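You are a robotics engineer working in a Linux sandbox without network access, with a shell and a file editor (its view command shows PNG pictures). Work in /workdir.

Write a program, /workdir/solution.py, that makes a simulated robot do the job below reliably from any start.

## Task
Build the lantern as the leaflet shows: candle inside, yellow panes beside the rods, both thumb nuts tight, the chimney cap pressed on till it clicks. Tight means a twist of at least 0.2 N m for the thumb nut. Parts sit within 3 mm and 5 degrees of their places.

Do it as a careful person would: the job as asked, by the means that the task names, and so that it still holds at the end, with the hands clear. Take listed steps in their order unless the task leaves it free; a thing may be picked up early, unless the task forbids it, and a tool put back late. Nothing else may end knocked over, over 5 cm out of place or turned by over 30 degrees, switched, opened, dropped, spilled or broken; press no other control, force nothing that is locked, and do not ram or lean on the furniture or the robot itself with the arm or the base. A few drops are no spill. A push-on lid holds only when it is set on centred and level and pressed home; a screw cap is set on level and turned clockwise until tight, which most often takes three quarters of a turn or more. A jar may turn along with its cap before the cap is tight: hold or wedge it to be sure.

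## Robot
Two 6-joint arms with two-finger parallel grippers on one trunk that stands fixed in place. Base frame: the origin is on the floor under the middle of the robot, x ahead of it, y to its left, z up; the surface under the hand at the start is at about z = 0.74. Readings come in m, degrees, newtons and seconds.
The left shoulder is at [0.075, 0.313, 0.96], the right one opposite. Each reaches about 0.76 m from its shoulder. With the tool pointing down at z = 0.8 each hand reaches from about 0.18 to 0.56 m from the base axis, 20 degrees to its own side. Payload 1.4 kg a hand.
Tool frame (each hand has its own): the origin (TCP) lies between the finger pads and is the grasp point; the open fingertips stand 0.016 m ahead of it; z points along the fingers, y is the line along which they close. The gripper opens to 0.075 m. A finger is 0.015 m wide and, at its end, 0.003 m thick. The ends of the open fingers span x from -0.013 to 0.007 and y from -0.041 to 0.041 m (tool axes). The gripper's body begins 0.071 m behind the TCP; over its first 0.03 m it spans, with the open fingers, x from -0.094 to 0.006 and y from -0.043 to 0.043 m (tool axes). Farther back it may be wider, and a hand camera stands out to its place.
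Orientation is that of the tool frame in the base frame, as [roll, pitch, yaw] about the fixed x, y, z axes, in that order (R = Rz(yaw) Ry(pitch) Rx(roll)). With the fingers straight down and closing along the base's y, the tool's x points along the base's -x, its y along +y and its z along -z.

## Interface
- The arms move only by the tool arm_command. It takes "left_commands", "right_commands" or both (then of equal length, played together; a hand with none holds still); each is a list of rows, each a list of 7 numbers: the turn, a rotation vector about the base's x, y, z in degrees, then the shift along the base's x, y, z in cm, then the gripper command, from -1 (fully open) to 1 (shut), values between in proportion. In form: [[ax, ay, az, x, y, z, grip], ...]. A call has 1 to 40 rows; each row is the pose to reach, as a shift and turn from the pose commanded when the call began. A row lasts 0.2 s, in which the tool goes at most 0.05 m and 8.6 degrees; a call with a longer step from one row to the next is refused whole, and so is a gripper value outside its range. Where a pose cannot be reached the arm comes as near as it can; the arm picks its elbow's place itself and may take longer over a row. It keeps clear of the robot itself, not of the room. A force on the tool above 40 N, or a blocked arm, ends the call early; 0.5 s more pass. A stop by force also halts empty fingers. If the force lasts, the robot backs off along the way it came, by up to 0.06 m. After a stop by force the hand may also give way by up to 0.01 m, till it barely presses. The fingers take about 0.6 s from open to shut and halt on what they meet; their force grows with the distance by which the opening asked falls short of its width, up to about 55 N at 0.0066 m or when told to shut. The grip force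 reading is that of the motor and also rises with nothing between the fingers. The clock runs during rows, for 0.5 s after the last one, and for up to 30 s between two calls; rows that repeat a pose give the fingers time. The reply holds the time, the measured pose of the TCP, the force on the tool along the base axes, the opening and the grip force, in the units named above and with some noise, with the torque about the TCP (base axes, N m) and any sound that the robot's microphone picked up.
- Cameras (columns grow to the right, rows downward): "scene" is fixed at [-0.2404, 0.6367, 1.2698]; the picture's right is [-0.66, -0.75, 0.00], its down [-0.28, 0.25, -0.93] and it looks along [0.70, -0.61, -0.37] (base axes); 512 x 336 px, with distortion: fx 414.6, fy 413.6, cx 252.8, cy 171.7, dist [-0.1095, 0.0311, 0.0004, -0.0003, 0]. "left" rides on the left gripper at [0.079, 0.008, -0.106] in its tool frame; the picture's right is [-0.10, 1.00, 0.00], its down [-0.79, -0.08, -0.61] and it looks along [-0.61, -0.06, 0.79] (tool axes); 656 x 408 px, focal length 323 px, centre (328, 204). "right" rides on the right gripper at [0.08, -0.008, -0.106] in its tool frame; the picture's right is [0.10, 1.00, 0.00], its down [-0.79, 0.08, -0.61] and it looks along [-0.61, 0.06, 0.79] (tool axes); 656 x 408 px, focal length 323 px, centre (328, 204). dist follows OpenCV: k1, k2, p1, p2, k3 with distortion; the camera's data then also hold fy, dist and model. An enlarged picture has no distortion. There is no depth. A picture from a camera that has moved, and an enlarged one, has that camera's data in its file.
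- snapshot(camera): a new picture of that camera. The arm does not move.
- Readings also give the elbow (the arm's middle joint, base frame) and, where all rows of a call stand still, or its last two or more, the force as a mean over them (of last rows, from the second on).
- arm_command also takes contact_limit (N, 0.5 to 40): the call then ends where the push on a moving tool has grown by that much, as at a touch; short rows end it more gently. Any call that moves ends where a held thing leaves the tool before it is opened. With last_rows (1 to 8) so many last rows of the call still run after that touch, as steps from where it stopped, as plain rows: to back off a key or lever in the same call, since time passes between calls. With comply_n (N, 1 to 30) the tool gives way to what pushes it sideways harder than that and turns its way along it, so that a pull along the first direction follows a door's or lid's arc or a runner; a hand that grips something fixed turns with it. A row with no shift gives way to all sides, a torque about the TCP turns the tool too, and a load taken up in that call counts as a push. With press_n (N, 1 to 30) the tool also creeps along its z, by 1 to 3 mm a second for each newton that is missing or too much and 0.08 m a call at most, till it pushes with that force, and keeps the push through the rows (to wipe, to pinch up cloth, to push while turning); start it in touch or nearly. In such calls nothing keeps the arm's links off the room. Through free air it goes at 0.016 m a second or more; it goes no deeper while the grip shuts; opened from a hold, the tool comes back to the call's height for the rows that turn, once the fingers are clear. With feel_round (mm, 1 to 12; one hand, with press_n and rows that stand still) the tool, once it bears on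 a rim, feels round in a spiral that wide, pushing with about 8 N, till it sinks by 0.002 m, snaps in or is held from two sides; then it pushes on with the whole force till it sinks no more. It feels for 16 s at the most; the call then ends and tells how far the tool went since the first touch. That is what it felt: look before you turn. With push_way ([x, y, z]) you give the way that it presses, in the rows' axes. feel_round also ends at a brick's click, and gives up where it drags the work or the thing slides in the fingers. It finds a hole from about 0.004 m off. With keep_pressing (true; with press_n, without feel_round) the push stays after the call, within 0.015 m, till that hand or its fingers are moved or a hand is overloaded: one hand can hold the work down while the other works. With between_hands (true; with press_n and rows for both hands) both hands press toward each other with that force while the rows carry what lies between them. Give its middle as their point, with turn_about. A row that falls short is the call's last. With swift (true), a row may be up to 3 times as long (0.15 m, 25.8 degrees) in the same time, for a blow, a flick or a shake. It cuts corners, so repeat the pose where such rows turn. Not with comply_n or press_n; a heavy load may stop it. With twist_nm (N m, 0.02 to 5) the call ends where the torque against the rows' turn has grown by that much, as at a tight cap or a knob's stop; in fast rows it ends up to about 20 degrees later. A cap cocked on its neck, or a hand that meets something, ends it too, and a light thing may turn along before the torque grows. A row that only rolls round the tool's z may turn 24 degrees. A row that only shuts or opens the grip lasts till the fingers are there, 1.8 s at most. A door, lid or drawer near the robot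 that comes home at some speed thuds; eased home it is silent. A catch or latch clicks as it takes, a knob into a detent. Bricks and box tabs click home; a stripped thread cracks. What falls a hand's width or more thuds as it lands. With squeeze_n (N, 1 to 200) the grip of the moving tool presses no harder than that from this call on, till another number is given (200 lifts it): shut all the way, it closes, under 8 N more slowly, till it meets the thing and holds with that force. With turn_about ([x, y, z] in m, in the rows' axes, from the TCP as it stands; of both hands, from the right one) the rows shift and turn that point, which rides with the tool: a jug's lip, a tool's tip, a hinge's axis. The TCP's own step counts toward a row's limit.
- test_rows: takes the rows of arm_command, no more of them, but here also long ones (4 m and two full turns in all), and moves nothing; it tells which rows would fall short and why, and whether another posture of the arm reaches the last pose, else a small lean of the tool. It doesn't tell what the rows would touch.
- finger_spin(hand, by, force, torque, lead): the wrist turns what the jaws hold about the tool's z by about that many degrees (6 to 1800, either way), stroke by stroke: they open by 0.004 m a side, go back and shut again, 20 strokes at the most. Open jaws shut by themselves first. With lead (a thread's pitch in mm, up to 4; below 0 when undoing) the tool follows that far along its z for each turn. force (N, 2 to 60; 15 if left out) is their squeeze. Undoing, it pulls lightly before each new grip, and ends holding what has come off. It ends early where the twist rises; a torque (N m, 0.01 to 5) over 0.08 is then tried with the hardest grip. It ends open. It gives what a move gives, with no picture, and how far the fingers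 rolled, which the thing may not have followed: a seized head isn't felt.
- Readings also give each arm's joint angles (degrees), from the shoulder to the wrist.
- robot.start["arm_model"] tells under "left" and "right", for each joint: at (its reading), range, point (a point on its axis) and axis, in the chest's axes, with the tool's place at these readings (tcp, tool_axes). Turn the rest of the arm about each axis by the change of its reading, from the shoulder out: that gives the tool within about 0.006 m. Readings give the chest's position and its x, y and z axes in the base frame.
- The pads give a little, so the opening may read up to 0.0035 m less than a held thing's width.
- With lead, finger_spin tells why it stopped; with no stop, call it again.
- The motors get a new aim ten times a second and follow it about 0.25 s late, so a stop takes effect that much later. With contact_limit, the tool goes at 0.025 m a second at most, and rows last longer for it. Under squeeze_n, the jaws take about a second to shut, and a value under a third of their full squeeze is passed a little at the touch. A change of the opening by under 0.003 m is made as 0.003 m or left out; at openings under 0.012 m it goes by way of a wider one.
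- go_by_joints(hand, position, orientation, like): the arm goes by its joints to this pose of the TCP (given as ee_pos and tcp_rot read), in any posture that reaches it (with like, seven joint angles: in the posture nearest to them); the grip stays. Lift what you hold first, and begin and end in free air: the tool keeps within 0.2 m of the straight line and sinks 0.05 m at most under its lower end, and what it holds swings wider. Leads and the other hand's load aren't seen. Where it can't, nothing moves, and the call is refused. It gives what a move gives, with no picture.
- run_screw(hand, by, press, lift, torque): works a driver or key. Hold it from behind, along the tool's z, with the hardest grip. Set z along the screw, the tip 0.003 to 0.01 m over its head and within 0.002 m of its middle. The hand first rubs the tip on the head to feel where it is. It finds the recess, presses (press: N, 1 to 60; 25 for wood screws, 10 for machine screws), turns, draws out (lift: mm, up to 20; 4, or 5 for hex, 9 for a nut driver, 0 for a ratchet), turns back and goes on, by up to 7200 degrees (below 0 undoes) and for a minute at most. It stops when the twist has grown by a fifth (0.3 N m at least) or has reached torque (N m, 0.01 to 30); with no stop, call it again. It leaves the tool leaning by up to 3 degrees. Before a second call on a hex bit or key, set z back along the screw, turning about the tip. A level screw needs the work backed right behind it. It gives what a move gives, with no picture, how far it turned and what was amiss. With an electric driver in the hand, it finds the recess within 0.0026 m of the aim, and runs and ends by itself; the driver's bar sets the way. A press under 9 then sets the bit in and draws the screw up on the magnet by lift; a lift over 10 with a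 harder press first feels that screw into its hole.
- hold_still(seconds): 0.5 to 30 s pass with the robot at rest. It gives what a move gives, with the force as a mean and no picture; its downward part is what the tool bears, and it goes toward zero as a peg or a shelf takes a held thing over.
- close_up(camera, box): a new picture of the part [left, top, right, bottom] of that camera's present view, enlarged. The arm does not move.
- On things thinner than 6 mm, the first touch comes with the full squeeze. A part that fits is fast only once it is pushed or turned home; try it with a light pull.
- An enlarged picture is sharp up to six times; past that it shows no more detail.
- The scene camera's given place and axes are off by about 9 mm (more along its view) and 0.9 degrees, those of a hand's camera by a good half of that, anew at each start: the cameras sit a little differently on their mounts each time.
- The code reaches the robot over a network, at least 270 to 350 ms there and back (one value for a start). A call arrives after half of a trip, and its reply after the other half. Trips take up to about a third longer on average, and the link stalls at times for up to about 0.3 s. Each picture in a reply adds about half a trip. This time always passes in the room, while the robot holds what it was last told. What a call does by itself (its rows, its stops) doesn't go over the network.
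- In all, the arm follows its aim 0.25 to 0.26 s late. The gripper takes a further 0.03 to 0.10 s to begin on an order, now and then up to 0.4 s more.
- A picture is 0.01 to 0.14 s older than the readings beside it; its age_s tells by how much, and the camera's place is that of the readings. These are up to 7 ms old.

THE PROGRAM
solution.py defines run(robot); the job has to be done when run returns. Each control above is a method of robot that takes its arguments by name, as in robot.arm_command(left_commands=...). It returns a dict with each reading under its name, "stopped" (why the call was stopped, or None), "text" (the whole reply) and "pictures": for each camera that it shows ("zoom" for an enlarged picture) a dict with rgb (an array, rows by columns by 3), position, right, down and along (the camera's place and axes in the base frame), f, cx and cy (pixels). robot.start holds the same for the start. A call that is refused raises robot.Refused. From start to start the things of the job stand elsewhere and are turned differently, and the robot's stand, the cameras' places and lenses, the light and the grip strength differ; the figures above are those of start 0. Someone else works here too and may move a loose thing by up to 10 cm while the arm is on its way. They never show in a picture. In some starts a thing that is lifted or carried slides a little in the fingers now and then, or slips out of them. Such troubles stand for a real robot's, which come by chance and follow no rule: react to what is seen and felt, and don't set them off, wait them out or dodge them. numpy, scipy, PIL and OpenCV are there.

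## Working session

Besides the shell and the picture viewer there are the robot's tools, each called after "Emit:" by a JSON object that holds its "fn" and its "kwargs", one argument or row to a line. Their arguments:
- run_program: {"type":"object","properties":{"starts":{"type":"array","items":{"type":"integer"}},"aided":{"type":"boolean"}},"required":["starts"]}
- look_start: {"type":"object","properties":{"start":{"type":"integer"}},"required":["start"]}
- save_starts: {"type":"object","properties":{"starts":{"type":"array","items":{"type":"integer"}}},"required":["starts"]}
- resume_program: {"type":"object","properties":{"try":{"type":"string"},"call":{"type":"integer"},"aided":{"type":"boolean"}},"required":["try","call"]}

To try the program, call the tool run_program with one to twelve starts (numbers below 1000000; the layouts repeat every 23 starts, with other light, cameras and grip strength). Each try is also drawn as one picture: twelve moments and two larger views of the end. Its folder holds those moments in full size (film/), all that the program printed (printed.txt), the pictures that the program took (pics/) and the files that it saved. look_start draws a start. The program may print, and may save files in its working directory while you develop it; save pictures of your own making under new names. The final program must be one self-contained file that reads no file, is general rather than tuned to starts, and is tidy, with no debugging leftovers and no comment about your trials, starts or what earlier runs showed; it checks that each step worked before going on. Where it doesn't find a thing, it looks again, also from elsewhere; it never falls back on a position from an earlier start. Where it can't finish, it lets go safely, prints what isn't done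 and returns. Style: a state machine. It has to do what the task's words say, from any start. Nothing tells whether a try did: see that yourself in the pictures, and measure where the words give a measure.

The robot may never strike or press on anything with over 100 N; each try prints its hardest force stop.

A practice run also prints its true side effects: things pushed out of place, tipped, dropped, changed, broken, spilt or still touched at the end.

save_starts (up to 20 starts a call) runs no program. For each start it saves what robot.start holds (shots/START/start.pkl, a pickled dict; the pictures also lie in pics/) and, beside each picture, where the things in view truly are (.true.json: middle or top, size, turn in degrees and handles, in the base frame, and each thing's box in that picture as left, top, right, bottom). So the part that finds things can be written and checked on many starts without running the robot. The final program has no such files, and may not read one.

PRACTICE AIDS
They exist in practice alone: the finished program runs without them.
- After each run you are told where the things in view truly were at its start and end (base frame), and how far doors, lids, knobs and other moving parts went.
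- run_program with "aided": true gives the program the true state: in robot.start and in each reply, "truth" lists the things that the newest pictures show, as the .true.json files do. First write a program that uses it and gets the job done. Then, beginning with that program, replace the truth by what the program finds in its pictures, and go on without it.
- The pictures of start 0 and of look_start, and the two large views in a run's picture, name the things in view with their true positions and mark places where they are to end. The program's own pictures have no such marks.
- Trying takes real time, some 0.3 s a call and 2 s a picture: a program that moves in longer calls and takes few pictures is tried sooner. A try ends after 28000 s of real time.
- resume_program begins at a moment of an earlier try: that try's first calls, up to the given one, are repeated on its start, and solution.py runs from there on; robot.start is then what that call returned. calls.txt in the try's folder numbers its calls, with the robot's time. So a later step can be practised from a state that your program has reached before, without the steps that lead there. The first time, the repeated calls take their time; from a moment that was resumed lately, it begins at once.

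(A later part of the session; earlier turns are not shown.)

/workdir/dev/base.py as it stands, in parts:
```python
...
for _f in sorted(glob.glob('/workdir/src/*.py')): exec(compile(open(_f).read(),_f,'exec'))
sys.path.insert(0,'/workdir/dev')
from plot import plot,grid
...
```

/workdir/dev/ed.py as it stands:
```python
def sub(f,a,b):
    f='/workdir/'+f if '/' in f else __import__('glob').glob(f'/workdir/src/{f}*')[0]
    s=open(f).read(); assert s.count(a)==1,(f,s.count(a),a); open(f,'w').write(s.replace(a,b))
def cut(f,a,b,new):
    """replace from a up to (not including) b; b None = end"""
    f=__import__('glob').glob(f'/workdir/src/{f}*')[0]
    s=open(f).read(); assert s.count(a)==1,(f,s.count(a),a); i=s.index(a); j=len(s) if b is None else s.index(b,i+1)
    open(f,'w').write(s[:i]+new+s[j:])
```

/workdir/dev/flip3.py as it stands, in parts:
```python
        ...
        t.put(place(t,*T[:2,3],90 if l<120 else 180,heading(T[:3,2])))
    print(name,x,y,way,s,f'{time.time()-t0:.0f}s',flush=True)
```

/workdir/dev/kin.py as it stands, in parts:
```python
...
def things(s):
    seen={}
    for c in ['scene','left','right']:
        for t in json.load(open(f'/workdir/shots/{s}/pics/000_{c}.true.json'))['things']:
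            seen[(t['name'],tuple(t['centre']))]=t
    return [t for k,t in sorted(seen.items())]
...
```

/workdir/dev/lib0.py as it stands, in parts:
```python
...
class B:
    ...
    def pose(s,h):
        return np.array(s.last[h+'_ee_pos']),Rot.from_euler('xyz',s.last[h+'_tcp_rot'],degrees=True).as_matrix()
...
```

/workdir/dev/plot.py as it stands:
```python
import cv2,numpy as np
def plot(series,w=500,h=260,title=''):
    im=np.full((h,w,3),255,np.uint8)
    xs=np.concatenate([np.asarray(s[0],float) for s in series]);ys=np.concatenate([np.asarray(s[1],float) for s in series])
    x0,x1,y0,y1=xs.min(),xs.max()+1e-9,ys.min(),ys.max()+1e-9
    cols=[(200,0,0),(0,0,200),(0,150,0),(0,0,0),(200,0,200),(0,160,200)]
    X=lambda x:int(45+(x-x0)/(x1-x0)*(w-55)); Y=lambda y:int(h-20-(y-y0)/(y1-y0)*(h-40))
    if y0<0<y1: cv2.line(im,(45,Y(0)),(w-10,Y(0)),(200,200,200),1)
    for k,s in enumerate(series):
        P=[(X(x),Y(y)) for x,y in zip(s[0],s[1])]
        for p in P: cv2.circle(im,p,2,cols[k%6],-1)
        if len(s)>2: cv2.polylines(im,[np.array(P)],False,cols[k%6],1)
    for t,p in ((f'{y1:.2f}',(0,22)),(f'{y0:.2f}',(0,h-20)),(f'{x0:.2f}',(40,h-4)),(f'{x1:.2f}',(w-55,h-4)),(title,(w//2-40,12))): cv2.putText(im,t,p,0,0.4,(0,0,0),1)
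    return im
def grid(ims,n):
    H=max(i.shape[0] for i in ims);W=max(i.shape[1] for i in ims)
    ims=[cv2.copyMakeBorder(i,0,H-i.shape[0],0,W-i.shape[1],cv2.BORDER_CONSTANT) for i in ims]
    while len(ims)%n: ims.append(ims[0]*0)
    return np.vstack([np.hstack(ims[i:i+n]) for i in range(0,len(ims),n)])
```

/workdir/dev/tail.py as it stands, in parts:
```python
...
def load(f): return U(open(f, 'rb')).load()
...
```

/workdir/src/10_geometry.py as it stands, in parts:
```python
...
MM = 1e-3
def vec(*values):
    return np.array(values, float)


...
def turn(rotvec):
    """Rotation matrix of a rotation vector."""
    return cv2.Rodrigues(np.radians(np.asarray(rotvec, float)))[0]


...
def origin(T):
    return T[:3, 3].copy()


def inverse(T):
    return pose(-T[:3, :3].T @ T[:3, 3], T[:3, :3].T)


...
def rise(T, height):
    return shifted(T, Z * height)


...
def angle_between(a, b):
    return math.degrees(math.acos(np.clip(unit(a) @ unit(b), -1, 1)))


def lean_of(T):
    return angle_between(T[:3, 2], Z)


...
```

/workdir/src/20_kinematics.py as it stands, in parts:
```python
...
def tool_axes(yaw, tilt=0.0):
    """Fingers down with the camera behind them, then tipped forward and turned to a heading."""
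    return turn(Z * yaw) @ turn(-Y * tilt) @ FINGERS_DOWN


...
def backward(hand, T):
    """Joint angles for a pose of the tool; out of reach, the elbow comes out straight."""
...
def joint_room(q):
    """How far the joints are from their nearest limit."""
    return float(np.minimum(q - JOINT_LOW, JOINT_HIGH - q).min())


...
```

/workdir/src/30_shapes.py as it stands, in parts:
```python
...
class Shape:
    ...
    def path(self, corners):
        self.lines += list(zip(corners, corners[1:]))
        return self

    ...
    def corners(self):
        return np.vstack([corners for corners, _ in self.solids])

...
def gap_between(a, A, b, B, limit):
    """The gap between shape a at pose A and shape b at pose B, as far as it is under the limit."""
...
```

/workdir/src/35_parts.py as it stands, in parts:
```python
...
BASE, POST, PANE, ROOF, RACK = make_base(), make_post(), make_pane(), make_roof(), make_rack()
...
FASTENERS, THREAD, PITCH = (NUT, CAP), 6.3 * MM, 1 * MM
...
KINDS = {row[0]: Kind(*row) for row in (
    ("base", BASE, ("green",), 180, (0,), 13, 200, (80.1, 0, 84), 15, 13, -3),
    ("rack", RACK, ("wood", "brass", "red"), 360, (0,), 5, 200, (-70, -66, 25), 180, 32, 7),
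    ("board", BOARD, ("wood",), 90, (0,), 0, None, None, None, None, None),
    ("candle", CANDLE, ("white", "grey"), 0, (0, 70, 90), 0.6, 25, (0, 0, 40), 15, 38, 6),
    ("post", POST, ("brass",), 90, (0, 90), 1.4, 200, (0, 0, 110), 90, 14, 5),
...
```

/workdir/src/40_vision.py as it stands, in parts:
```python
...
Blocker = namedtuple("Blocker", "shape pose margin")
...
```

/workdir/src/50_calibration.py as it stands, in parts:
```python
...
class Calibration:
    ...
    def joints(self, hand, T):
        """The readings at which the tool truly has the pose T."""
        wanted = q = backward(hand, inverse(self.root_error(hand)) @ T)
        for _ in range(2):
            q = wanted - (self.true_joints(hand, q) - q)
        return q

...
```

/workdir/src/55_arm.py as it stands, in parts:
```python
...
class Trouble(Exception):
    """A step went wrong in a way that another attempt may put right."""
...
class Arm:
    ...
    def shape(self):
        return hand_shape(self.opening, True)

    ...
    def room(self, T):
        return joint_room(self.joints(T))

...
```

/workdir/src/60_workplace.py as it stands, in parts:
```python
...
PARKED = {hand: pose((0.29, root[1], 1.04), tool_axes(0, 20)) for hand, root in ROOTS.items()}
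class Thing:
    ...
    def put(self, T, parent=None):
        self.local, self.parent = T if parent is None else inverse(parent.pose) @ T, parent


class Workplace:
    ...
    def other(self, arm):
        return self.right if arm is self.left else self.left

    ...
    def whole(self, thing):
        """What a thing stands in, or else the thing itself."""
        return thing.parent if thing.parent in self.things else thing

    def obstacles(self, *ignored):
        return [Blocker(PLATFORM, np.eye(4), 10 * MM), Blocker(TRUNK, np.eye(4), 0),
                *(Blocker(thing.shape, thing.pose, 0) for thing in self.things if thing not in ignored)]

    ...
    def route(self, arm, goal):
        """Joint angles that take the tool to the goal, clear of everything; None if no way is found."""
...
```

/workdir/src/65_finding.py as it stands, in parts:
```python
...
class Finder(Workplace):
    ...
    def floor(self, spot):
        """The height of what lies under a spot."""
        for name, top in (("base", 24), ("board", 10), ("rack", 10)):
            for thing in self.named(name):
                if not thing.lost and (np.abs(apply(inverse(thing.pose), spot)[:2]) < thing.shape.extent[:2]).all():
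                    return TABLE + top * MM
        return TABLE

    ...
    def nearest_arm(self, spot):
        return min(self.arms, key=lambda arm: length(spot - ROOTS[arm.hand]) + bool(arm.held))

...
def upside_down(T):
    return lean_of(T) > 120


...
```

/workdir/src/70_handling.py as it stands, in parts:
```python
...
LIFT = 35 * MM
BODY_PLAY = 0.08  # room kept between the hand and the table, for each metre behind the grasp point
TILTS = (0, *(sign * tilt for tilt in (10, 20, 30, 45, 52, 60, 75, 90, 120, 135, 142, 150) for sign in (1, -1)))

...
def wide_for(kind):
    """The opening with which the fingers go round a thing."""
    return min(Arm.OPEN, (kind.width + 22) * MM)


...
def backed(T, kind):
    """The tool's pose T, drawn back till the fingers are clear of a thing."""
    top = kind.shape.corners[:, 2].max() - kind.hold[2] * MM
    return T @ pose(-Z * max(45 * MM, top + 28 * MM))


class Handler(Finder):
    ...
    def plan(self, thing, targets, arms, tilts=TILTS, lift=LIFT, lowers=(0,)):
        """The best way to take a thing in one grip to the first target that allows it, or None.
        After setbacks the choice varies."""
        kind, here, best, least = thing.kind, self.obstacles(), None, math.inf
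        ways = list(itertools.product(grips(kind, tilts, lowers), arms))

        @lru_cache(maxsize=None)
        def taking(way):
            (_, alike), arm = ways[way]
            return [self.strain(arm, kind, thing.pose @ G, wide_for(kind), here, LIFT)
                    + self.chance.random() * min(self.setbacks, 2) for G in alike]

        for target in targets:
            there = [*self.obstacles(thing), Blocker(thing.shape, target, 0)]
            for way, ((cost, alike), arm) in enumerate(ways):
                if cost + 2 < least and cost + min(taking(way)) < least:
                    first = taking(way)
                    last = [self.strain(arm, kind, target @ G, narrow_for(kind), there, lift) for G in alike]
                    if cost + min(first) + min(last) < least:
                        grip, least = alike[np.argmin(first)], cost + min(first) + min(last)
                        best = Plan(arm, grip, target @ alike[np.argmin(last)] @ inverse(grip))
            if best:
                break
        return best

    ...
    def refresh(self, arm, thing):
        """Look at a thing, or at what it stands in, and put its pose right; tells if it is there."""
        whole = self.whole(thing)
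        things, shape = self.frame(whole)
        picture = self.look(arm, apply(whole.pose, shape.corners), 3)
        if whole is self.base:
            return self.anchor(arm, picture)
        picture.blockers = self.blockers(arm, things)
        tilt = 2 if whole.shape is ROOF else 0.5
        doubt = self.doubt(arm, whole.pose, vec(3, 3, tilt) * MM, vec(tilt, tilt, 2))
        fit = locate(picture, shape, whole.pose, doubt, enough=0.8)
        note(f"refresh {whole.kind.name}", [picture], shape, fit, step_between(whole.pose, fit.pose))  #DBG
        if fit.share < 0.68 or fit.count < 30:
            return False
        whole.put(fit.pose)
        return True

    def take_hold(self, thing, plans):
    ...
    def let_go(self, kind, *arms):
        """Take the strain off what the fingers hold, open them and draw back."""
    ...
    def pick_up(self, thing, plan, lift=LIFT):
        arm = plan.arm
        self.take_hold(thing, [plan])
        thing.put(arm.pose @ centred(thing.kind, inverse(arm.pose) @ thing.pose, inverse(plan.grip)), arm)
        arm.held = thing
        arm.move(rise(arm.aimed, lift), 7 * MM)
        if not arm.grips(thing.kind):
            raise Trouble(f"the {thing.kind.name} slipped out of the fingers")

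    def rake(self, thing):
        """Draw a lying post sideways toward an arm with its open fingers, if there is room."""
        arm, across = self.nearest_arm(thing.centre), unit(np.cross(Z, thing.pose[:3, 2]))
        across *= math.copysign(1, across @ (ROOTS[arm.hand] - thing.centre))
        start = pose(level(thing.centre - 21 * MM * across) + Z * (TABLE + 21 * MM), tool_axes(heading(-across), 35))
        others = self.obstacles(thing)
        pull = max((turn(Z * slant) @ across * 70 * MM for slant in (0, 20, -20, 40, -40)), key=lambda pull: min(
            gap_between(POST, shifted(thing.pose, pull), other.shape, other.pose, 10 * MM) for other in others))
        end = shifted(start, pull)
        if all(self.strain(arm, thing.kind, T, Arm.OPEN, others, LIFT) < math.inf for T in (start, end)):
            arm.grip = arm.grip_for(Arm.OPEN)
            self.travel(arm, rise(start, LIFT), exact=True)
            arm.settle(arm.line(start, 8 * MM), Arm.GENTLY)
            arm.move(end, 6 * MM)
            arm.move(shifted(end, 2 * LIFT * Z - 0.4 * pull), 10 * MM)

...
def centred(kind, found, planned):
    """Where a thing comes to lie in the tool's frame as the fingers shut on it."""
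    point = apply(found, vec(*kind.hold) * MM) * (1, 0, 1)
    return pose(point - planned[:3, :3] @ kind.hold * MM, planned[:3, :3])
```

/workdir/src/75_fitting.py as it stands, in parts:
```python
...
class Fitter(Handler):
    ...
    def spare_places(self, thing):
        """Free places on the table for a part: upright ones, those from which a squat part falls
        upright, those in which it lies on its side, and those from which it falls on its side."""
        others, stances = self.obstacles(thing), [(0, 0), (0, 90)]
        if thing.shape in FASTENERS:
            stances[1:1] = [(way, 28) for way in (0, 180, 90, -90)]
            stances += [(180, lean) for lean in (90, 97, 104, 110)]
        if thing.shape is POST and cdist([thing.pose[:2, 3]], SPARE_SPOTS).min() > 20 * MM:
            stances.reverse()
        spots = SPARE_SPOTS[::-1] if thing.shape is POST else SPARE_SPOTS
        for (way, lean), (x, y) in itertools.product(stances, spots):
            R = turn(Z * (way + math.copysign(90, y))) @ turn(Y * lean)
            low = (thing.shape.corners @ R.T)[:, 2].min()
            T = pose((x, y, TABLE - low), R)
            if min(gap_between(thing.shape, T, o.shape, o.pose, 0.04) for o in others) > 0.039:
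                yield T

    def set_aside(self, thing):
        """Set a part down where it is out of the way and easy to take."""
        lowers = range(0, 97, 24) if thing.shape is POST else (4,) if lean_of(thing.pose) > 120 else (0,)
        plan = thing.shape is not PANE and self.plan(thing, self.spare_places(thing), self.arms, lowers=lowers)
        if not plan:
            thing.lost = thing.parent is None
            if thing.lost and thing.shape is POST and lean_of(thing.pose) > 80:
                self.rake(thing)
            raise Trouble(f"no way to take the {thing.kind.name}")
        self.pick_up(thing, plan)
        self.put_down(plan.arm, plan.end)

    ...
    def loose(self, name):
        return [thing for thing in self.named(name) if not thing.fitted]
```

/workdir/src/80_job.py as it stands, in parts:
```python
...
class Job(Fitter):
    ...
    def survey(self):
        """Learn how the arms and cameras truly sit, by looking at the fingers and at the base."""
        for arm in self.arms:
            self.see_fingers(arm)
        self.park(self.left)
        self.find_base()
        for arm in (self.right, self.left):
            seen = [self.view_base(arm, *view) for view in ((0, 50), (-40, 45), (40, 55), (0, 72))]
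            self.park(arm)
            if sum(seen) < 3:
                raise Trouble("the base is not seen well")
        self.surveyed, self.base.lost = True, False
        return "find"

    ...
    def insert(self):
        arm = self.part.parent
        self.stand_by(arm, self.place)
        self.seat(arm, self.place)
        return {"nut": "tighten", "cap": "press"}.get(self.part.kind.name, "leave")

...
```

```bash
cd /workdir; cat src/30_shapes* src/50_calibration*
```

```text
# ---------------------------------------------------------------- edge models


class Shape:
    """A rigid part as a set of edges, and of convex solids that hide edges and can be hit.
    Of a smooth one only the outline and the underside show reliably."""

    def __init__(self, smooth=False):
        self.lines, self.circles, self.cones, self.solids = [], [], [], []
        self.smooth = smooth

    def path(self, corners):
        self.lines += list(zip(corners, corners[1:]))
        return self

    def loop(self, corners):
        return self.path([*corners, corners[0]])

    def circle(self, radius, z, centre=(0, 0)):
        self.circles.append((vec(*centre, z), radius))
        return self

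    def solid(self, corners):
        planes = np.unique(ConvexHull(corners).equations.round(6), axis=0)
        self.solids.append((np.asarray(corners, float), planes))
        return self

    def stack(self, levels, centre=(0, 0)):
        """A square-cut solid through levels of (half x, half y, z)."""
        rings = np.array([rectangle(a, b, z, centre) for a, b, z in levels])
        self.loop(rings[0]).loop(rings[-1])
        for k in range(4):
            self.path(rings[:, k])
        return self.solid(np.vstack(rings))

    def lathe(self, levels, centre=(0, 0), rims=(0, -1)):
        """A round solid through levels of (radius, z)."""
        for k in rims:
            self.circle(*levels[k], centre)
        for (r0, z0), (r1, z1) in zip(levels, levels[1:]):
            self.cones.append((vec(*centre, z0), r0, vec(*centre, z1), r1))
        spokes = np.array([toward(a) for a in range(0, 360, 10 if self.smooth else 20)])
        return self.solid(np.vstack([vec(*centre, z) + r * spokes for r, z in levels]))

    def scaled(self, factor):
        other = Shape(self.smooth)
        other.lines = [(np.multiply(a, factor), np.multiply(b, factor)) for a, b in self.lines]
        other.circles = [(c * factor, r * factor) for c, r in self.circles]
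        other.cones = [tuple(v * factor for v in cone) for cone in self.cones]
        other.solids = [(c * factor, p * (1, 1, 1, factor)) for c, p in self.solids]
        return other

    def add(self, other, T):
        """Take in another shape, which stands upright at the pose T."""
        self.lines += list(apply(T, np.reshape(other.lines, (-1, 2, 3))))
        self.circles += [(apply(T, c), r) for c, r in other.circles]
        self.cones += [(apply(T, a), r0, apply(T, b), r1) for a, r0, b, r1 in other.cones]
        self.solids += [(apply(T, c), p @ inverse(T)) for c, p in other.solids]
        return self

    @cached_property
    def corners(self):
        return np.vstack([corners for corners, _ in self.solids])

    @cached_property
    def middle(self):
        return (self.corners.min(0) + self.corners.max(0)) / 2

    @cached_property
    def extent(self):
        return self.corners.max(0) - self.middle

    @cached_property
    def radius(self):
        return np.linalg.norm(self.corners - self.middle, axis=1).max()

    @cached_property
    def skin(self):
        """Points spread over the solids' surfaces."""
        lines = [corners[[face[k - 1], face[k]]] for corners, _ in self.solids
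                 for face in ConvexHull(corners).simplices for k in range(3)]
        points = np.vstack([self.corners, spread_along(lines, 8 * MM)[0]])
        return points[np.unique((points / (3 * MM)).round(), axis=0, return_index=True)[1]]

    def samples(self, eye, spacing):
        """Points on the edges as seen from the eye, and the edges' directions there."""
        points, ways = ([part] for part in spread_along(self.lines + self._outlines(eye), spacing))
        for centre, radius in self.circles:
            a = np.linspace(0, 2 * np.pi, max(10, int(2 * np.pi * radius / spacing)), False)
            points.append(centre + radius * np.column_stack([np.cos(a), np.sin(a), 0 * a]))
            ways.append(np.column_stack([-np.sin(a), np.cos(a), 0 * a]))
        return np.vstack(points), np.vstack(ways)

    def _outlines(self, eye):
        lines = []
        for a, r0, b, r1 in self.cones:
            v = eye - a
            grazing = (r0 + (r1 - r0) * v[2] / (b[2] - a[2])) / max(math.hypot(*v[:2]), 1e-9)
            if abs(grazing) < 1:
                for side in (-1, 1):
                    spoke = toward(heading(v) + side * math.degrees(math.acos(grazing)))
                    lines.append((a + r0 * spoke, b + r1 * spoke))
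        return lines

    def hides(self, eye, points, margin):
        """Which points lie behind the solids, these being grown by the margin."""
        hidden = np.zeros(len(points), bool)
        rays = points - eye
        miss = np.linalg.norm(np.cross(unit(rays), self.middle - eye), axis=1)
        near = miss < self.radius + 2 * abs(margin)
        if near.any():
            for _, planes in self.solids:
                start = planes[:, :3] @ eye + planes[:, 3] - margin
                rate = planes[:, :3] @ rays[near].T
                at = -start[:, None] / np.where(np.abs(rate) < 1e-12, 1e-12, rate)
                enter = np.where(rate < 0, at, 0).max(0)
                leave = np.where(rate >= 0, at, 1).min(0)
                hidden[near] |= enter < np.minimum(leave, 1)
        return hidden

    def distance(self, points):
        """About how far each point lies outside the solids."""
        return np.min([(planes[:, :3] @ points.T + planes[:, 3:]).max(0)
                       for _, planes in self.solids], axis=0)


def spread_along(lines, spacing):
    """Evenly spaced points on straight lines, and the lines' directions there."""
    lines = np.array(lines, float).reshape(-1, 2, 3)
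    spans = lines[:, 1] - lines[:, 0]
    counts = (np.linalg.norm(spans, axis=1) / spacing).astype(int) + 1
    line = np.repeat(np.arange(len(lines)), counts)
    share = (np.arange(len(line)) - (np.cumsum(counts) - counts)[line] + 0.5) / counts[line]
    return lines[line, 0] + share[:, None] * spans[line], unit(spans)[line]


def gap_between(a, A, b, B, limit):
    """The gap between shape a at pose A and shape b at pose B, as far as it is under the limit."""
    gap = limit
    if length(apply(A, a.middle) - apply(B, b.middle)) < a.radius + b.radius + limit:
        for one, other, T in ((a, b, inverse(B) @ A), (b, a, inverse(A) @ B)):
            points = apply(T, one.skin)
            points = points[(np.abs(points - other.middle) < other.extent + limit).all(1)]
            if len(points):
                gap = min(gap, other.distance(points).min())
    return gap


def rectangle(a, b, z, centre=(0, 0)):
    return vec(*centre, z) + np.array([(a, b, 0), (-a, b, 0), (-a, -b, 0), (a, -b, 0)])
# ---------------------------------------------------------------- self-calibration


class Calibration:
    """A Kalman filter that learns from pictures of the fingers and of the lantern's base
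    where each tool and camera truly is for given readings, and where the base stands."""

    OFFSET, FLEX, LOCAL, ROOT, MOUNT = (np.arange(6) + 6 * k for k in range(5))
    FIRST, PLACE = {"left": 0, "right": 30}, np.arange(60, 63)
    MEAN = np.r_[np.zeros(6), 0, 1.2, -1, 8, 13, 3, np.zeros(10), -1.1, np.zeros(7)]
    LOCAL_DOUBT = vec(0.06, 0.1, 0.1, 0.15, 0.15, 0.15)
    DOUBT = np.r_[0.15, 0.8, 0.8, 2.5, 2, 2, 0.1, 1, 2, 4, 3, 6, LOCAL_DOUBT,
                  12 * MM, 2 * MM, 3 * MM, 0.1, 0.4, 0.3, 4 * MM, 3 * MM, 5 * MM, 0.35, 0.35, 0.35]
    BACKLASH = vec(0.12, 0.04, 0.04, 0.05, 0.05, 0.05)
    HAND_CENTRE = vec(-0.04, 0, -0.12)

    def __init__(self, given_mounts):
        self.given_mounts = given_mounts
        self.x = np.r_[self.MEAN, self.MEAN, 0, 0, 0]
        self.cov = np.diag(np.r_[self.DOUBT, self.DOUBT, 0, 0, 0] ** 2)
        self.last_seen = {hand: np.zeros(6) for hand in ROOTS}

    def part(self, hand, which):
        return self.x[self.FIRST[hand] + which]

    def nearness(self, hand, q):
        """How much of the error seen in the last picture is still there in this posture."""
        return math.exp(-np.abs(q - self.last_seen[hand]).max() / 40)

    def levers(self, hand, q):
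        return joint_torques(hand, q, -Z, self.HAND_CENTRE)

    def true_joints(self, hand, q):
        return (q + self.part(hand, self.OFFSET) + self.part(hand, self.FLEX) * self.levers(hand, q)
                + self.part(hand, self.LOCAL) * self.nearness(hand, q))

    def root_error(self, hand):
        return nudged(pose(ROOTS[hand]), self.part(hand, self.ROOT)) @ pose(-ROOTS[hand])

    def tool(self, hand, q):
        return self.root_error(hand) @ forward(hand, self.true_joints(hand, q))

    def joints(self, hand, T):
        """The readings at which the tool truly has the pose T."""
        wanted = q = backward(hand, inverse(self.root_error(hand)) @ T)
        for _ in range(2):
            q = wanted - (self.true_joints(hand, q) - q)
        return q

    def mount(self, hand):
        return nudged(self.given_mounts[hand], self.part(hand, self.MOUNT))

    def camera(self, hand, q):
        return self.tool(hand, q) @ self.mount(hand)

    @property
    def pose(self):
        """Where the base stands."""
        x, y, yaw = self.x[self.PLACE]
        return flat_pose(x, y, TABLE, yaw)

    def place_base(self, T, shift=0.03, angle=10.0):
        """Start afresh with the base somewhere near T."""
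        self.x[self.PLACE] = T[0, 3], T[1, 3], yaw_of(T)
        self.cov[self.PLACE], self.cov[:, self.PLACE] = 0, 0
        self.cov[self.PLACE, self.PLACE] = np.square([shift, shift, angle])

    def learn(self, model, noise):
        """An iterated update; model gives the residual and its rates for the present state."""
        start = self.x.copy()
        for _ in range(3):
            residual, H = model()
            gain = self.cov @ H.T @ np.linalg.inv(H @ self.cov @ H.T + noise)
            self.x = start + gain @ (residual + H @ (self.x - start))
        rest = np.eye(len(start)) - gain @ H
        self.cov = rest @ self.cov @ rest.T + gain @ noise @ gain.T

    def see_fingers(self, hand, seen, info):
        """seen is the tool's pose in its camera's frame."""
        def model():
            mount, H = self.mount(hand), np.zeros((6, len(self.x)))
            H[:, self.FIRST[hand] + self.MOUNT] = -frame_rates(mount, np.eye(4))
            return step_between(inverse(mount), seen), H
        self.learn(model, covariance(info) + spread(0.2 * MM, 0.2))

    def rates(self, hand, q, T):
        """How the pose at which a camera sees T, taken to ride on the base, changes with the
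        state; and the covariance that backlash adds."""
        first, H = self.FIRST[hand], np.zeros((6, len(self.x)))
        _, points, axes = chain(hand, self.true_joints(hand, q))
        joints = -turn_rates(points, axes, T)
        H[:, first + self.OFFSET] = joints
        H[:, first + self.FLEX] = joints * self.levers(hand, q)
        H[:, first + self.LOCAL] = joints * self.nearness(hand, q)
        H[:, first + self.ROOT] = -frame_rates(pose(ROOTS[hand]), T)
        H[:, first + self.MOUNT] = -frame_rates(self.camera(hand, q), T)
        H[:, self.PLACE] = frame_rates(pose(origin(self.pose)), T)[:, [0, 1, 5]]
        return H, joints * self.BACKLASH ** 2 @ joints.T

    def doubt(self, hand, q, T):
        """The covariance of the pose at which a camera will see T."""
        H, backlash = self.rates(hand, q, T)
        return 2 * (H @ self.cov @ H.T + backlash) + spread(1 * MM, 0.25)

    def see_base(self, hand, q, seen, info):
        """seen is the base's pose in the camera's frame."""
        def model():
            residual = step_between(self.pose, self.camera(hand, q) @ seen)
            return residual, self.rates(hand, q, self.pose)[0]
        local, kept = self.FIRST[hand] + self.LOCAL, self.nearness(hand, q)
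        self.x[local] *= kept
        self.cov[local] *= kept
        self.cov[:, local] *= kept
        self.cov[local, local] += (1 - kept ** 2) * self.LOCAL_DOUBT ** 2
        self.cov[self.PLACE, self.PLACE] += np.square([0.1 * MM, 0.1 * MM, 0.05])
        self.last_seen[hand] = q
        H, backlash = self.rates(hand, q, self.pose)
        noise = covariance(info) + backlash + spread(0.25 * MM, 0.06)
        residual = model()[0]
        surprise = residual @ np.linalg.solve(H @ self.cov @ H.T + noise, residual)
        self.learn(model, noise * max(1, surprise / 12) ** 2)
        return surprise  #DBG


def covariance(info):
    return np.linalg.inv(info + np.linalg.inv(spread(0.05, 20)))


def turn_rates(points, axes, T):
    """The step of T for one degree about each of the axes, which pass through the points."""
    shifts = np.radians(np.cross(axes, origin(T) - points))
    return np.hstack([shifts @ T[:3, :3], axes @ T[:3, :3]]).T


def frame_rates(frame, T):
    """The step of T when it rides on a frame that makes a unit step."""
    axes = frame[:3, :3].T
    shifts = np.vstack([(axes @ T[:3, :3]).T, np.zeros((3, 3))])
    return np.hstack([shifts, turn_rates(np.tile(origin(frame), (3, 1)), axes, T)])
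```

```bash
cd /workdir
cat > dev/meet.py <<'E'
from base import *
job=load('/workdir/runs/047_start242/ck/488.pkl')
kind=KINDS['cap']; res=[]
for x,y,z,head,el in itertools.product((.36,.4,.44,.48),(0,),(.9,.95,1.0,1.05,1.1),(90,),(0,)):
  for giver,taker,s in((job.right,job.left,1),(job.left,job.right,-1)):
    T=pose((x,y,z),turn(Z*head*s)@turn(Y*(90-el))); out=[]
    for tilt in (180,165,150,-165,-150):
      best=[]
      for spin in range(0,360,15):
        R=tool_axes(spin,tilt); G=pose((kind.hold-R[:,2]*kind.depth-Z*4)*MM,R)
        r=min(giver.room(T@G),giver.room(backed(T@G,kind)))
        rt=[]
        for d in(90,-90):
          R=tool_axes(spin+d,0); H=pose((kind.hold-R[:,2]*kind.depth)*MM,R)
          rt.append(min(taker.room(T@H),taker.room(backed(T@H,kind))))
        best.append((min(r,max(rt)),spin,r))
      out.append('%3.0f@%3d'%max(best)[:2]+'/%3.0f'%max(best,key=lambda b:b[2])[0])
    print(x,y,z,giver.hand[0],*out)
E
cd dev; python3 meet.py
```

```text
0.36 0 0.9 r  -2@120/-13  -3@330/ -6  -3@330/ -6  -2@120/ -2  -2@135/ -2
0.36 0 0.9 l  -1@330/ -1   5@ 15/  3   5@ 15/  3   4@240/  4  -3@225/ -3
0.36 0 0.95 r   7@105/  4   7@330/  4   7@330/  4   8@120/  8   5@135/  5
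0.36 0 0.95 l   7@285/  1   6@345/  6   6@ 30/  6   3@240/  3   1@225/  1
0.36 0 1.0 r   7@105/  7   7@330/  7   8@315/  7   8@105/  8   7@135/  7
0.36 0 1.0 l   7@300/  6   6@ 30/  6   6@ 30/  6   6@240/  6   4@225/  4
0.36 0 1.05 r   8@300/  8   8@315/  7   7@330/  7   9@ 75/  8   8@120/  8
0.36 0 1.05 l   8@315/  6   7@330/  6   6@ 30/  6   7@270/  7   6@240/  6
0.36 0 1.1 r   9@255/  8   9@ 30/  7   7@330/  7  10@ 45/  8   8@105/  8
0.36 0 1.1 l   9@  0/  6   9@  0/  9   9@  0/  9   8@300/  7   6@240/  6
0.4 0 0.9 r   4@330/  3   4@315/  3   4@315/  1   4@120/  4   4@135/  4
0.4 0 0.9 l   4@300/  3   5@ 30/  4   5@ 30/  4   5@240/  5   5@225/  5
0.4 0 0.95 r   7@285/  7   6@315/  6   6@315/  6   7@ 90/  7   7@120/  6
0.4 0 0.95 l   7@345/  5   7@345/  5   7@345/  6   5@255/  5   5@225/  5
0.4 0 1.0 r   8@255/  7   8@ 30/  6   6@300/  6   8@ 75/  7   7@120/  7
0.4 0 1.0 l   7@  0/  5   7@  0/  7   7@  0/  7   6@270/  5   5@240/  5
0.4 0 1.05 r   8@345/  7   9@ 15/  6   9@  0/  8   8@ 60/  7   7@ 90/  7
0.4 0 1.05 l   7@  0/  5   7@  0/  7   7@  0/  7   6@285/  5   5@255/  5
0.4 0 1.1 r   8@345/  7   9@  0/  6   9@  0/  9   8@ 45/  7   8@ 60/  7
0.4 0 1.1 l   7@  0/  6   7@  0/  7   7@  0/  7   6@300/  6   6@285/  5
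0.44 0 0.9 r   6@300/  6   6@285/  5   5@315/  5   6@ 90/  6   6@105/  6
0.44 0 0.9 l   6@330/  4   6@330/  4   6@330/  4   4@255/  4   4@255/  4
0.44 0 0.95 r   6@255/  6   7@ 30/  5   6@300/  5   6@ 90/  6   6@ 90/  6
0.44 0 0.95 l   6@  0/  4   6@  0/  4   6@  0/  6   5@270/  4   4@255/  4
0.44 0 1.0 r   7@345/  6   7@  0/  5   7@  0/  7   6@ 75/  6   6@ 90/  6
0.44 0 1.0 l   6@  0/  5   6@  0/  4   6@  0/  6   5@285/  5   5@270/  4
0.44 0 1.05 r   7@345/  6   7@  0/  5   7@  0/  7   7@ 60/  6   6@ 75/  6
0.44 0 1.05 l   6@  0/  5   6@  0/  4   6@  0/  6   5@300/  5   5@285/  4
0.44 0 1.1 r   7@345/  6   7@  0/  5   7@345/  5   7@ 45/  6   7@ 60/  6
0.44 0 1.1 l   6@  0/  5   6@  0/  4   6@  0/  6   5@315/  5   5@285/  4
0.48 0 0.9 r   6@255/  5   5@285/  5   5@285/  4   5@ 90/  5   5@105/  5
0.48 0 0.9 l   5@  0/  3   5@  0/  3   5@  0/  5   4@270/  3   3@255/  3
0.48 0 0.95 r   5@345/  5   6@  0/  5   6@  0/  4   5@ 75/  5   5@ 90/  5
0.48 0 0.95 l   5@  0/  4   5@  0/  3   5@  0/  3   4@270/  3   4@270/  3
0.48 0 1.0 r   5@345/  5   6@  0/  5   6@  0/  4   6@ 60/  5   5@ 75/  5
0.48 0 1.0 l   5@  0/  4   5@  0/  3   5@  0/  3   4@285/  4   4@270/  3
0.48 0 1.05 r   5@345/  5   6@  0/  5   6@  0/  4   6@ 45/  5   5@ 75/  5
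0.48 0 1.05 l   5@  0/  4   5@  0/  3   5@  0/  5   4@300/  4   4@285/  4
0.48 0 1.1 r   5@345/  5   6@  0/  5   6@345/  4   6@ 45/  5   6@ 60/  5
0.48 0 1.1 l   5@  0/  4   5@  0/  3   5@ 15/  3   4@315/  4   4@300/  4
```

```bash
cd /workdir; cat > dev/meet.py <<'E'
from base import *
job=load('/workdir/runs/047_start242/ck/488.pkl')
kind=KINDS['cap']; res=[]
giver,taker=job.right,job.left
def room(arm,T): return min(joint_room(backward(arm.hand,P)) for P in (T,backed(T,kind)))
def G(spin,tilt,low):
    R=tool_axes(spin,tilt); return pose((kind.hold-R[:,2]*kind.depth-Z*low)*MM,R)
Gs={(s,t):G(s,t,4) for s in range(0,360,30) for t in (180,155)}; Hs={s:G(s,0,0) for s in range(0,360,30)}
for x,y,z,head,el in itertools.product((.34,.42,.5),(-.15,0,.15),(.95,1.03,1.11),(30,60,75,90,105,120),(-30,0,20,40,60)):
    T=pose((x,y,z),turn(Z*head)@turn(Y*(90-el))); out=[]
    rt={s:room(taker,T@H) for s,H in Hs.items()}
    if max(rt.values())<8: continue
    for tilt in (180,155):
      best=[]
      for spin in range(0,360,30):
        r=room(giver,T@Gs[spin,tilt]); best.append((min(r,max(rt[(spin+90)%360],rt[(spin-90)%360])),spin,r))
      out.append(max(best)[0]); out.append(max(best,key=lambda b:b[2])[0])
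    res.append((min(out[0],out[2]),x,y,z,head,el,np.round(out)))
for r in sorted(res,key=lambda r:-r[0])[:30]: print(round(r[0]),*r[1:])
E
cd dev; time python3 meet.py
```

```text
9 0.42 0 1.03 90 0 [9. 8. 9. 9.]
9 0.42 0 1.11 90 0 [9. 8. 9. 9.]
9 0.34 0 1.11 90 0 [11.  9.  9.  9.]
9 0.42 0 0.95 90 0 [9. 7. 9. 7.]
9 0.34 0 1.03 90 0 [ 9. -2.  9.  9.]
2 0.34 0 0.95 90 0 [ 2. -4.  6.  6.]
1 0.42 -0.15 1.11 75 0 [ 1.  1. 12. 12.]
1 0.42 -0.15 1.03 75 0 [ 1.  1. 12. 12.]
1 0.5 0.15 1.11 105 20 [ 1.  1. 10.  5.]
1 0.42 -0.15 0.95 75 0 [ 1.  1. 12. 12.]
-6 0.42 0.15 1.11 105 20 [-6. -6.  9.  9.]
-9 0.5 0.15 1.03 105 20 [-9. -9. 18. 18.]
-12 0.5 0.15 0.95 105 20 [-12. -12.  18.  18.]
-16 0.42 0.15 1.03 105 20 [-16. -16.  18.  18.]
-16 0.5 0.15 1.03 105 40 [-16. -16.  -2.  -2.]
-18 0.42 0.15 0.95 90 20 [-18. -18.   3.   1.]
-18 0.34 -0.15 0.95 90 0 [-18. -18.  13.  13.]
-18 0.42 0.15 1.11 120 40 [-18. -18. -11. -11.]
-20 0.5 0 1.11 90 20 [-20. -20.  -9. -16.]
-20 0.34 -0.15 0.95 75 0 [-20. -20.  15.  15.]
-20 0.42 0.15 1.11 120 20 [-20. -20.  16.  16.]
-21 0.42 0.15 0.95 105 40 [-20. -20. -21. -21.]
-21 0.5 0.15 0.95 105 40 [-21. -21.  -9.  -9.]
-22 0.42 0.15 0.95 105 20 [-22. -22.  18.  18.]
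-23 0.5 0.15 1.11 120 40 [-23. -23.  -3.  -3.]
-24 0.34 0.15 1.03 105 20 [-24. -24.  17.  17.]
-24 0.42 0.15 1.03 120 20 [-24. -24.  15.  15.]
-27 0.42 0.15 1.03 120 40 [-27. -27. -23. -23.]
-27 0.42 0.15 1.03 105 40 [-27. -27.  -9.  -9.]
-27 0.34 -0.15 1.03 75 0 [-27. -27.  10.  10.]
real	0m1.226s
user	0m1.377s
sys	0m0.046s
```

```bash
cd /workdir; grep -n "^TILTS" old/src_046/70*; python3 - <<'E'
import sys; sys.path.insert(0,'/workdir/dev')
from ed import *
sub('70','(10, 20, 30, 45, 52, 60, 75, 90, 120, 135, 142, 150)','(10, 20, 30, 45, 52, 60, 75, 90, 120, 135)')
sub('70','''        kind, here, best, least = thing.kind, self.obstacles(), None, math.inf
''','''        kind, best, least = thing.kind, None, math.inf
        here = [*self.obstacles(), *(Blocker(arm.shape, arm.pose, 0) for arm in self.arms if arm.held)]
''')
sub('70','''        tilt = 2 if whole.shape is ROOF else 0.5
''','''        tilt = 2 if whole.shape is ROOF or whole.parent else 0.5
''')
sub('70','''        whole.put(fit.pose)
        return True''','''        whole.put(fit.pose, whole.parent)
        return True''')
sub('70','''        arm = plan.arm
        self.take_hold(thing, [plan])
        thing.put(arm.pose @ centred(thing.kind, inverse(arm.pose) @ thing.pose, inverse(plan.grip)), arm)
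        arm.held = thing
''','''        arm, holder = plan.arm, thing.parent
        self.take_hold(thing, [plan])
        thing.put(arm.pose @ centred(thing.kind, inverse(arm.pose) @ thing.pose, inverse(plan.grip)), arm)
        arm.held = thing
        if holder is self.other(arm):
            self.let_go(thing.kind, holder)
''')
sub('70','''    def rake(self, thing):''','''    def offer(self, thing):
        """Pick up a squat part that lies upside down and hold it out, top first, to the other hand."""
        arm = self.nearest_arm(thing.centre)
        side = 1 if arm is self.right else -1
        targets = [pose((0.42, 0.05 * side, z), turn(Z * 102 * side) @ turn(Y * 90)) for z in (1, 1.08)]
        plan = self.plan(thing, targets, [arm], (150, 160, -150, -160), 0, (4,))
        if not plan:
            thing.lost = True
            raise Trouble(f"no way to turn the {thing.kind.name} over")
        self.pick_up(thing, plan)
        self.travel(arm, plan.end @ plan.grip, exact=True)

    def rake(self, thing):''')
sub('75','''        """Free places on the table for a part: upright ones, those from which a squat part falls
        upright, those in which it lies on its side, and those from which it falls on its side."""''','''        """Free places on the table for a part: upright ones, those from which a squat part falls
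        upright, those in which it lies on its side, and those in which it lies upside down."""''')
sub('75','''            stances[1:1] = [(way, 28) for way in (0, 180, 90, -90)]
            stances += [(180, lean) for lean in (90, 97, 104, 110)]
''','''            stances = [(0, 0), *((way, 28) for way in (0, 180, 90, -90)), (0, 90), (0, 180)]
''')
sub('75','''        lowers = range(0, 97, 24) if thing.shape is POST else (4,) if lean_of(thing.pose) > 120 else (0,)
        plan = thing.shape is not PANE and self.plan(thing, self.spare_places(thing), self.arms, lowers=lowers)
''','''        if thing.shape in FASTENERS and upside_down(thing.pose):
            self.offer(thing)
        arms = [arm for arm in self.arms if not arm.held]
        lowers = range(0, 97, 24) if thing.shape is POST else (0,)
        plan = thing.shape is not PANE and self.plan(thing, self.spare_places(thing), arms, lowers=lowers)
''')
sub('80','''        for arm in self.arms:
            thing = arm.held
            gripped''','''        for arm in sorted(self.arms, key=lambda arm: arm.held is not None):
            thing = arm.held
            gripped''')
E
cat > dev/flip4.py <<'E'
from base import *
def tilt_of(T): return math.degrees(math.acos(np.clip(-T[2,2],-1,1)))
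def place(job,t,x,y,lean,way):
    R=turn(Z*way)@turn(Y*lean); low=(t.shape.corners@R.T)[:,2].min(); return pose((x,y,job.floor(vec(x,y,0))-low),R)
name,lean=sys.argv[1],float(sys.argv[2]); ways=eval(sys.argv[3]) if len(sys.argv)>3 else [0]
def fake(job,log):
    def travel(arm,T,exact=False,ask_way=True):
        p=job.route(arm,T); log.append(f'{arm.hand[0]}:'+('NOWAY' if p is None else f'{len(p)}r room{arm.room(T):.0f}'))
        arm.q=arm.goal=arm.joints(T)
    def pick_up(thing,plan,lift=LIFT):
        arm=plan.arm; T=thing.pose@plan.grip; holder=thing.parent
        arm.opening=wide_for(thing.kind); travel(arm,backed(T,thing.kind)); arm.q=arm.goal=arm.joints(T); arm.opening=thing.kind.width*MM
        log.append(f'grip{tilt_of(plan.grip):.0f} tilt{tilt_of(T):.0f} room{arm.room(T):.0f}')
        if holder in job.arms:
            log.append(f'roll{angle_between(holder.pose[:3,1],arm.pose[:3,1]):.0f} gap{gap_between(arm.shape,arm.pose,holder.shape,holder.pose,.03)*1e3:.1f}')
            holder.held=None; holder.q=holder.goal=holder.joints(backed(holder.pose,thing.kind))
        thing.put(thing.pose,arm); arm.held=thing; arm.q=arm.goal=arm.joints(rise(T,lift))
    def put_down(arm,T):
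        travel(arm,rise(T@inverse(arm.held.local),.018)); log.append(f'down lean{lean_of(T):.0f} {origin(T)[:2].round(2)}')
    job.travel,job.pick_up,job.put_down=travel,pick_up,put_down
for x,y in [(.408,-.242),(.43,-.17),(.48,-.24),(.52,-.2),(.5,-.34),(.47,-.43),(.35,-.3),(.3,-.18),(.42,-.05),(.56,-.3),(.4,.1),(.3,.2)]:
  for way in ways:
    job=load('/workdir/runs/047_start242/ck/488.pkl'); job.setbacks=0
    job.things.remove(job.loose('cap' if name=='nut' else 'nut')[0]); t=job.loose(name)[0]
    for a in job.arms: a.q=a.goal=a.joints(PARKED[a.hand])
    t.put(place(job,t,x,y,lean,way)); log=[]; t0=time.time(); fake(job,log)
    try: job.set_aside(t)
    except Trouble as e: log.append(str(e))
    print(name,x,y,way,' | '.join(log),f'{time.time()-t0:.0f}s',flush=True)
E
cd dev; (python3 flip4.py nut 180 > ../tmp/f1.txt &  python3 flip4.py cap 160 '[0,150]' > ../tmp/f2.txt; wait); cat ../tmp/f1.txt ../tmp/f2.txt
```

```text
4:TILTS = (0, 10, -10, 20, -20, 30, -30, 45, -45, 60, -60, 75, -75, 90, -90, 120, -120, 135, -135)
nut 0.408 -0.242 0 r:12r room22 | grip150 tilt30 room23 | r:21r room27 | l:18r room16 | grip10 tilt80 room22 | roll90 gap4.9 | l:15r room33 | down lean0 [0.3  0.34] 3s
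nut 0.43 -0.17 0 r:14r room25 | grip150 tilt30 room29 | r:19r room27 | l:18r room16 | grip10 tilt80 room22 | roll90 gap4.9 | l:14r room33 | down lean0 [0.3  0.34] 3s
nut 0.48 -0.24 0 r:13r room33 | grip150 tilt30 room38 | r:16r room27 | l:18r room16 | grip10 tilt80 room22 | roll90 gap4.9 | l:15r room33 | down lean0 [0.3  0.34] 3s
nut 0.52 -0.2 0 r:14r room46 | grip150 tilt30 room52 | r:17r room27 | l:18r room16 | grip10 tilt80 room22 | roll90 gap4.9 | l:15r room33 | down lean0 [0.3  0.34] 3s
nut 0.5 -0.34 0 r:13r room39 | grip150 tilt30 room43 | r:17r room27 | l:18r room16 | grip10 tilt80 room22 | roll90 gap4.9 | l:15r room33 | down lean0 [0.3  0.34] 3s
nut 0.47 -0.43 0 r:13r room35 | grip150 tilt30 room39 | r:16r room27 | l:18r room16 | grip10 tilt80 room22 | roll90 gap4.9 | l:15r room33 | down lean0 [0.3  0.34] 3s
nut 0.35 -0.3 0 r:17r room27 | grip150 tilt30 room37 | r:16r room33 | l:17r room16 | grip10 tilt80 room22 | roll165 gap-1.7 | l:12r room27 | down lean0 [0.3  0.34] 2s
nut 0.3 -0.18 0 r:16r room27 | grip150 tilt30 room36 | r:17r room33 | l:17r room16 | grip10 tilt80 room22 | roll165 gap-1.7 | l:15r room27 | down lean0 [0.3  0.34] 2s
nut 0.42 -0.05 0 r:21r room22 | grip150 tilt30 room31 | r:21r room33 | l:17r room16 | grip10 tilt80 room22 | roll165 gap-1.7 | l:12r room27 | down lean0 [0.3  0.34] 2s
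nut 0.56 -0.3 0 r:15r room56 | grip150 tilt30 room57 | r:18r room27 | l:18r room16 | grip10 tilt80 room22 | roll90 gap4.9 | l:15r room33 | down lean0 [0.3  0.34] 3s
nut 0.4 0.1 0 l:13r room24 | grip150 tilt30 room27 | l:20r room21 | r:17r room15 | grip10 tilt80 room21 | roll75 gap2.7 | r:15r room35 | down lean0 [ 0.3  -0.27] 2s
nut 0.3 0.2 0 l:17r room32 | grip150 tilt30 room38 | l:15r room34 | r:16r room15 | grip10 tilt80 room21 | roll165 gap-1.7 | r:14r room32 | down lean0 [ 0.3  -0.27] 1s
cap 0.408 -0.242 0 r:18r room20 | grip150 tilt12 room28 | r:12r room33 | l:17r room16 | grip10 tilt80 room23 | roll165 gap-1.9 | l:14r room27 | down lean0 [0.3  0.34] 2s
cap 0.408 -0.242 150 r:12r room39 | grip150 tilt12 room39 | r:21r room27 | l:18r room16 | grip10 tilt80 room23 | roll90 gap8.5 | l:15r room33 | down lean0 [0.3  0.34] 3s
cap 0.43 -0.17 0 r:19r room24 | grip150 tilt16 room32 | r:14r room33 | l:17r room16 | grip10 tilt80 room23 | roll165 gap-1.9 | l:14r room27 | down lean0 [0.3  0.34] 2s
cap 0.43 -0.17 150 r:14r room49 | grip150 tilt12 room50 | r:23r room27 | l:18r room16 | grip10 tilt80 room23 | roll90 gap8.5 | l:15r room33 | down lean0 [0.3  0.34] 3s
cap 0.48 -0.24 0 r:21r room18 | grip150 tilt21 room26 | r:14r room33 | l:17r room16 | grip10 tilt80 room23 | roll165 gap-1.9 | l:14r room27 | down lean0 [0.3  0.34] 2s
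cap 0.48 -0.24 150 r:15r room43 | grip150 tilt12 room49 | r:23r room27 | l:18r room16 | grip10 tilt80 room23 | roll90 gap8.5 | l:15r room33 | down lean0 [0.3  0.34] 3s
cap 0.52 -0.2 0 r:20r room21 | grip150 tilt50 room30 | r:17r room27 | l:18r room16 | grip10 tilt80 room23 | roll90 gap8.5 | l:15r room33 | down lean0 [0.3  0.34] 3s
cap 0.52 -0.2 150 r:18r room35 | grip150 tilt12 room38 | r:25r room27 | l:18r room16 | grip10 tilt80 room23 | roll90 gap8.5 | l:15r room33 | down lean0 [0.3  0.34] 2s
cap 0.5 -0.34 0 r:20r room15 | grip150 tilt50 room23 | r:18r room27 | l:18r room16 | grip10 tilt80 room23 | roll90 gap8.5 | l:15r room33 | down lean0 [0.3  0.34] 3s
cap 0.5 -0.34 150 r:17r room38 | grip150 tilt12 room44 | r:23r room27 | l:18r room16 | grip10 tilt80 room23 | roll90 gap8.5 | l:15r room33 | down lean0 [0.3  0.34] 2s
cap 0.47 -0.43 0 r:20r room26 | grip150 tilt21 room34 | r:13r room33 | l:17r room16 | grip10 tilt80 room23 | roll165 gap-1.9 | l:14r room27 | down lean0 [0.3  0.34] 2s
cap 0.47 -0.43 150 r:17r room40 | grip150 tilt12 room46 | r:23r room27 | l:18r room16 | grip10 tilt80 room23 | roll90 gap8.5 | l:15r room33 | down lean0 [0.3  0.34] 3s
cap 0.35 -0.3 0 r:15r room28 | grip150 tilt12 room37 | r:11r room33 | l:17r room16 | grip10 tilt80 room23 | roll165 gap-1.9 | l:14r room27 | down lean0 [0.3  0.34] 2s
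cap 0.35 -0.3 150 r:9r room24 | grip150 tilt12 room23 | r:19r room27 | l:18r room16 | grip10 tilt80 room23 | roll90 gap8.5 | l:15r room33 | down lean0 [0.3  0.34] 3s
cap 0.3 -0.18 0 r:13r room37 | grip150 tilt12 room36 | r:16r room33 | l:17r room16 | grip10 tilt80 room23 | roll165 gap-1.9 | l:14r room27 | down lean0 [0.3  0.34] 2s
cap 0.3 -0.18 150 r:13r room25 | grip150 tilt43 room29 | r:29r room27 | l:18r room16 | grip10 tilt80 room23 | roll90 gap8.5 | l:15r room33 | down lean0 [0.3  0.34] 3s
cap 0.42 -0.05 0 r:23r room9 | grip150 tilt12 room18 | r:15r room37 | l:20r room16 | grip10 tilt80 room18 | roll165 gap-1.4 | l:13r room27 | down lean0 [0.3  0.34] 2s
cap 0.42 -0.05 150 r:19r room28 | grip150 tilt43 room37 | r:28r room27 | l:18r room16 | grip10 tilt80 room23 | roll90 gap8.5 | l:15r room33 | down lean0 [0.3  0.34] 3s
cap 0.56 -0.3 0 r:19r room28 | grip150 tilt50 room37 | r:16r room27 | l:18r room16 | grip10 tilt80 room23 | roll90 gap8.5 | l:15r room33 | down lean0 [0.3  0.34] 3s
cap 0.56 -0.3 150 r:21r room20 | grip150 tilt12 room19 | r:27r room27 | l:18r room16 | grip10 tilt80 room23 | roll90 gap8.5 | l:15r room33 | down lean0 [0.3  0.34] 3s
cap 0.4 0.1 0 l:23r room8 | grip150 tilt21 room18 | l:12r room34 | r:16r room15 | grip10 tilt80 room21 | roll165 gap-1.9 | r:14r room32 | down lean0 [ 0.3  -0.27] 2s
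cap 0.4 0.1 150 l:15r room45 | grip150 tilt16 room53 | l:20r room21 | r:17r room15 | grip10 tilt80 room21 | roll75 gap4.4 | r:14r room35 | down lean0 [ 0.3  -0.27] 2s
cap 0.3 0.2 0 l:14r room36 | grip150 tilt12 room37 | l:12r room34 | r:16r room15 | grip10 tilt80 room21 | roll165 gap-1.9 | r:13r room32 | down lean0 [ 0.3  -0.27] 2s
cap 0.3 0.2 150 l:9r room16 | grip150 tilt12 room14 | l:19r room21 | r:17r room15 | grip10 tilt80 room21 | roll75 gap4.4 | r:14r room35 | down lean0 [ 0.3  -0.27] 2s
```

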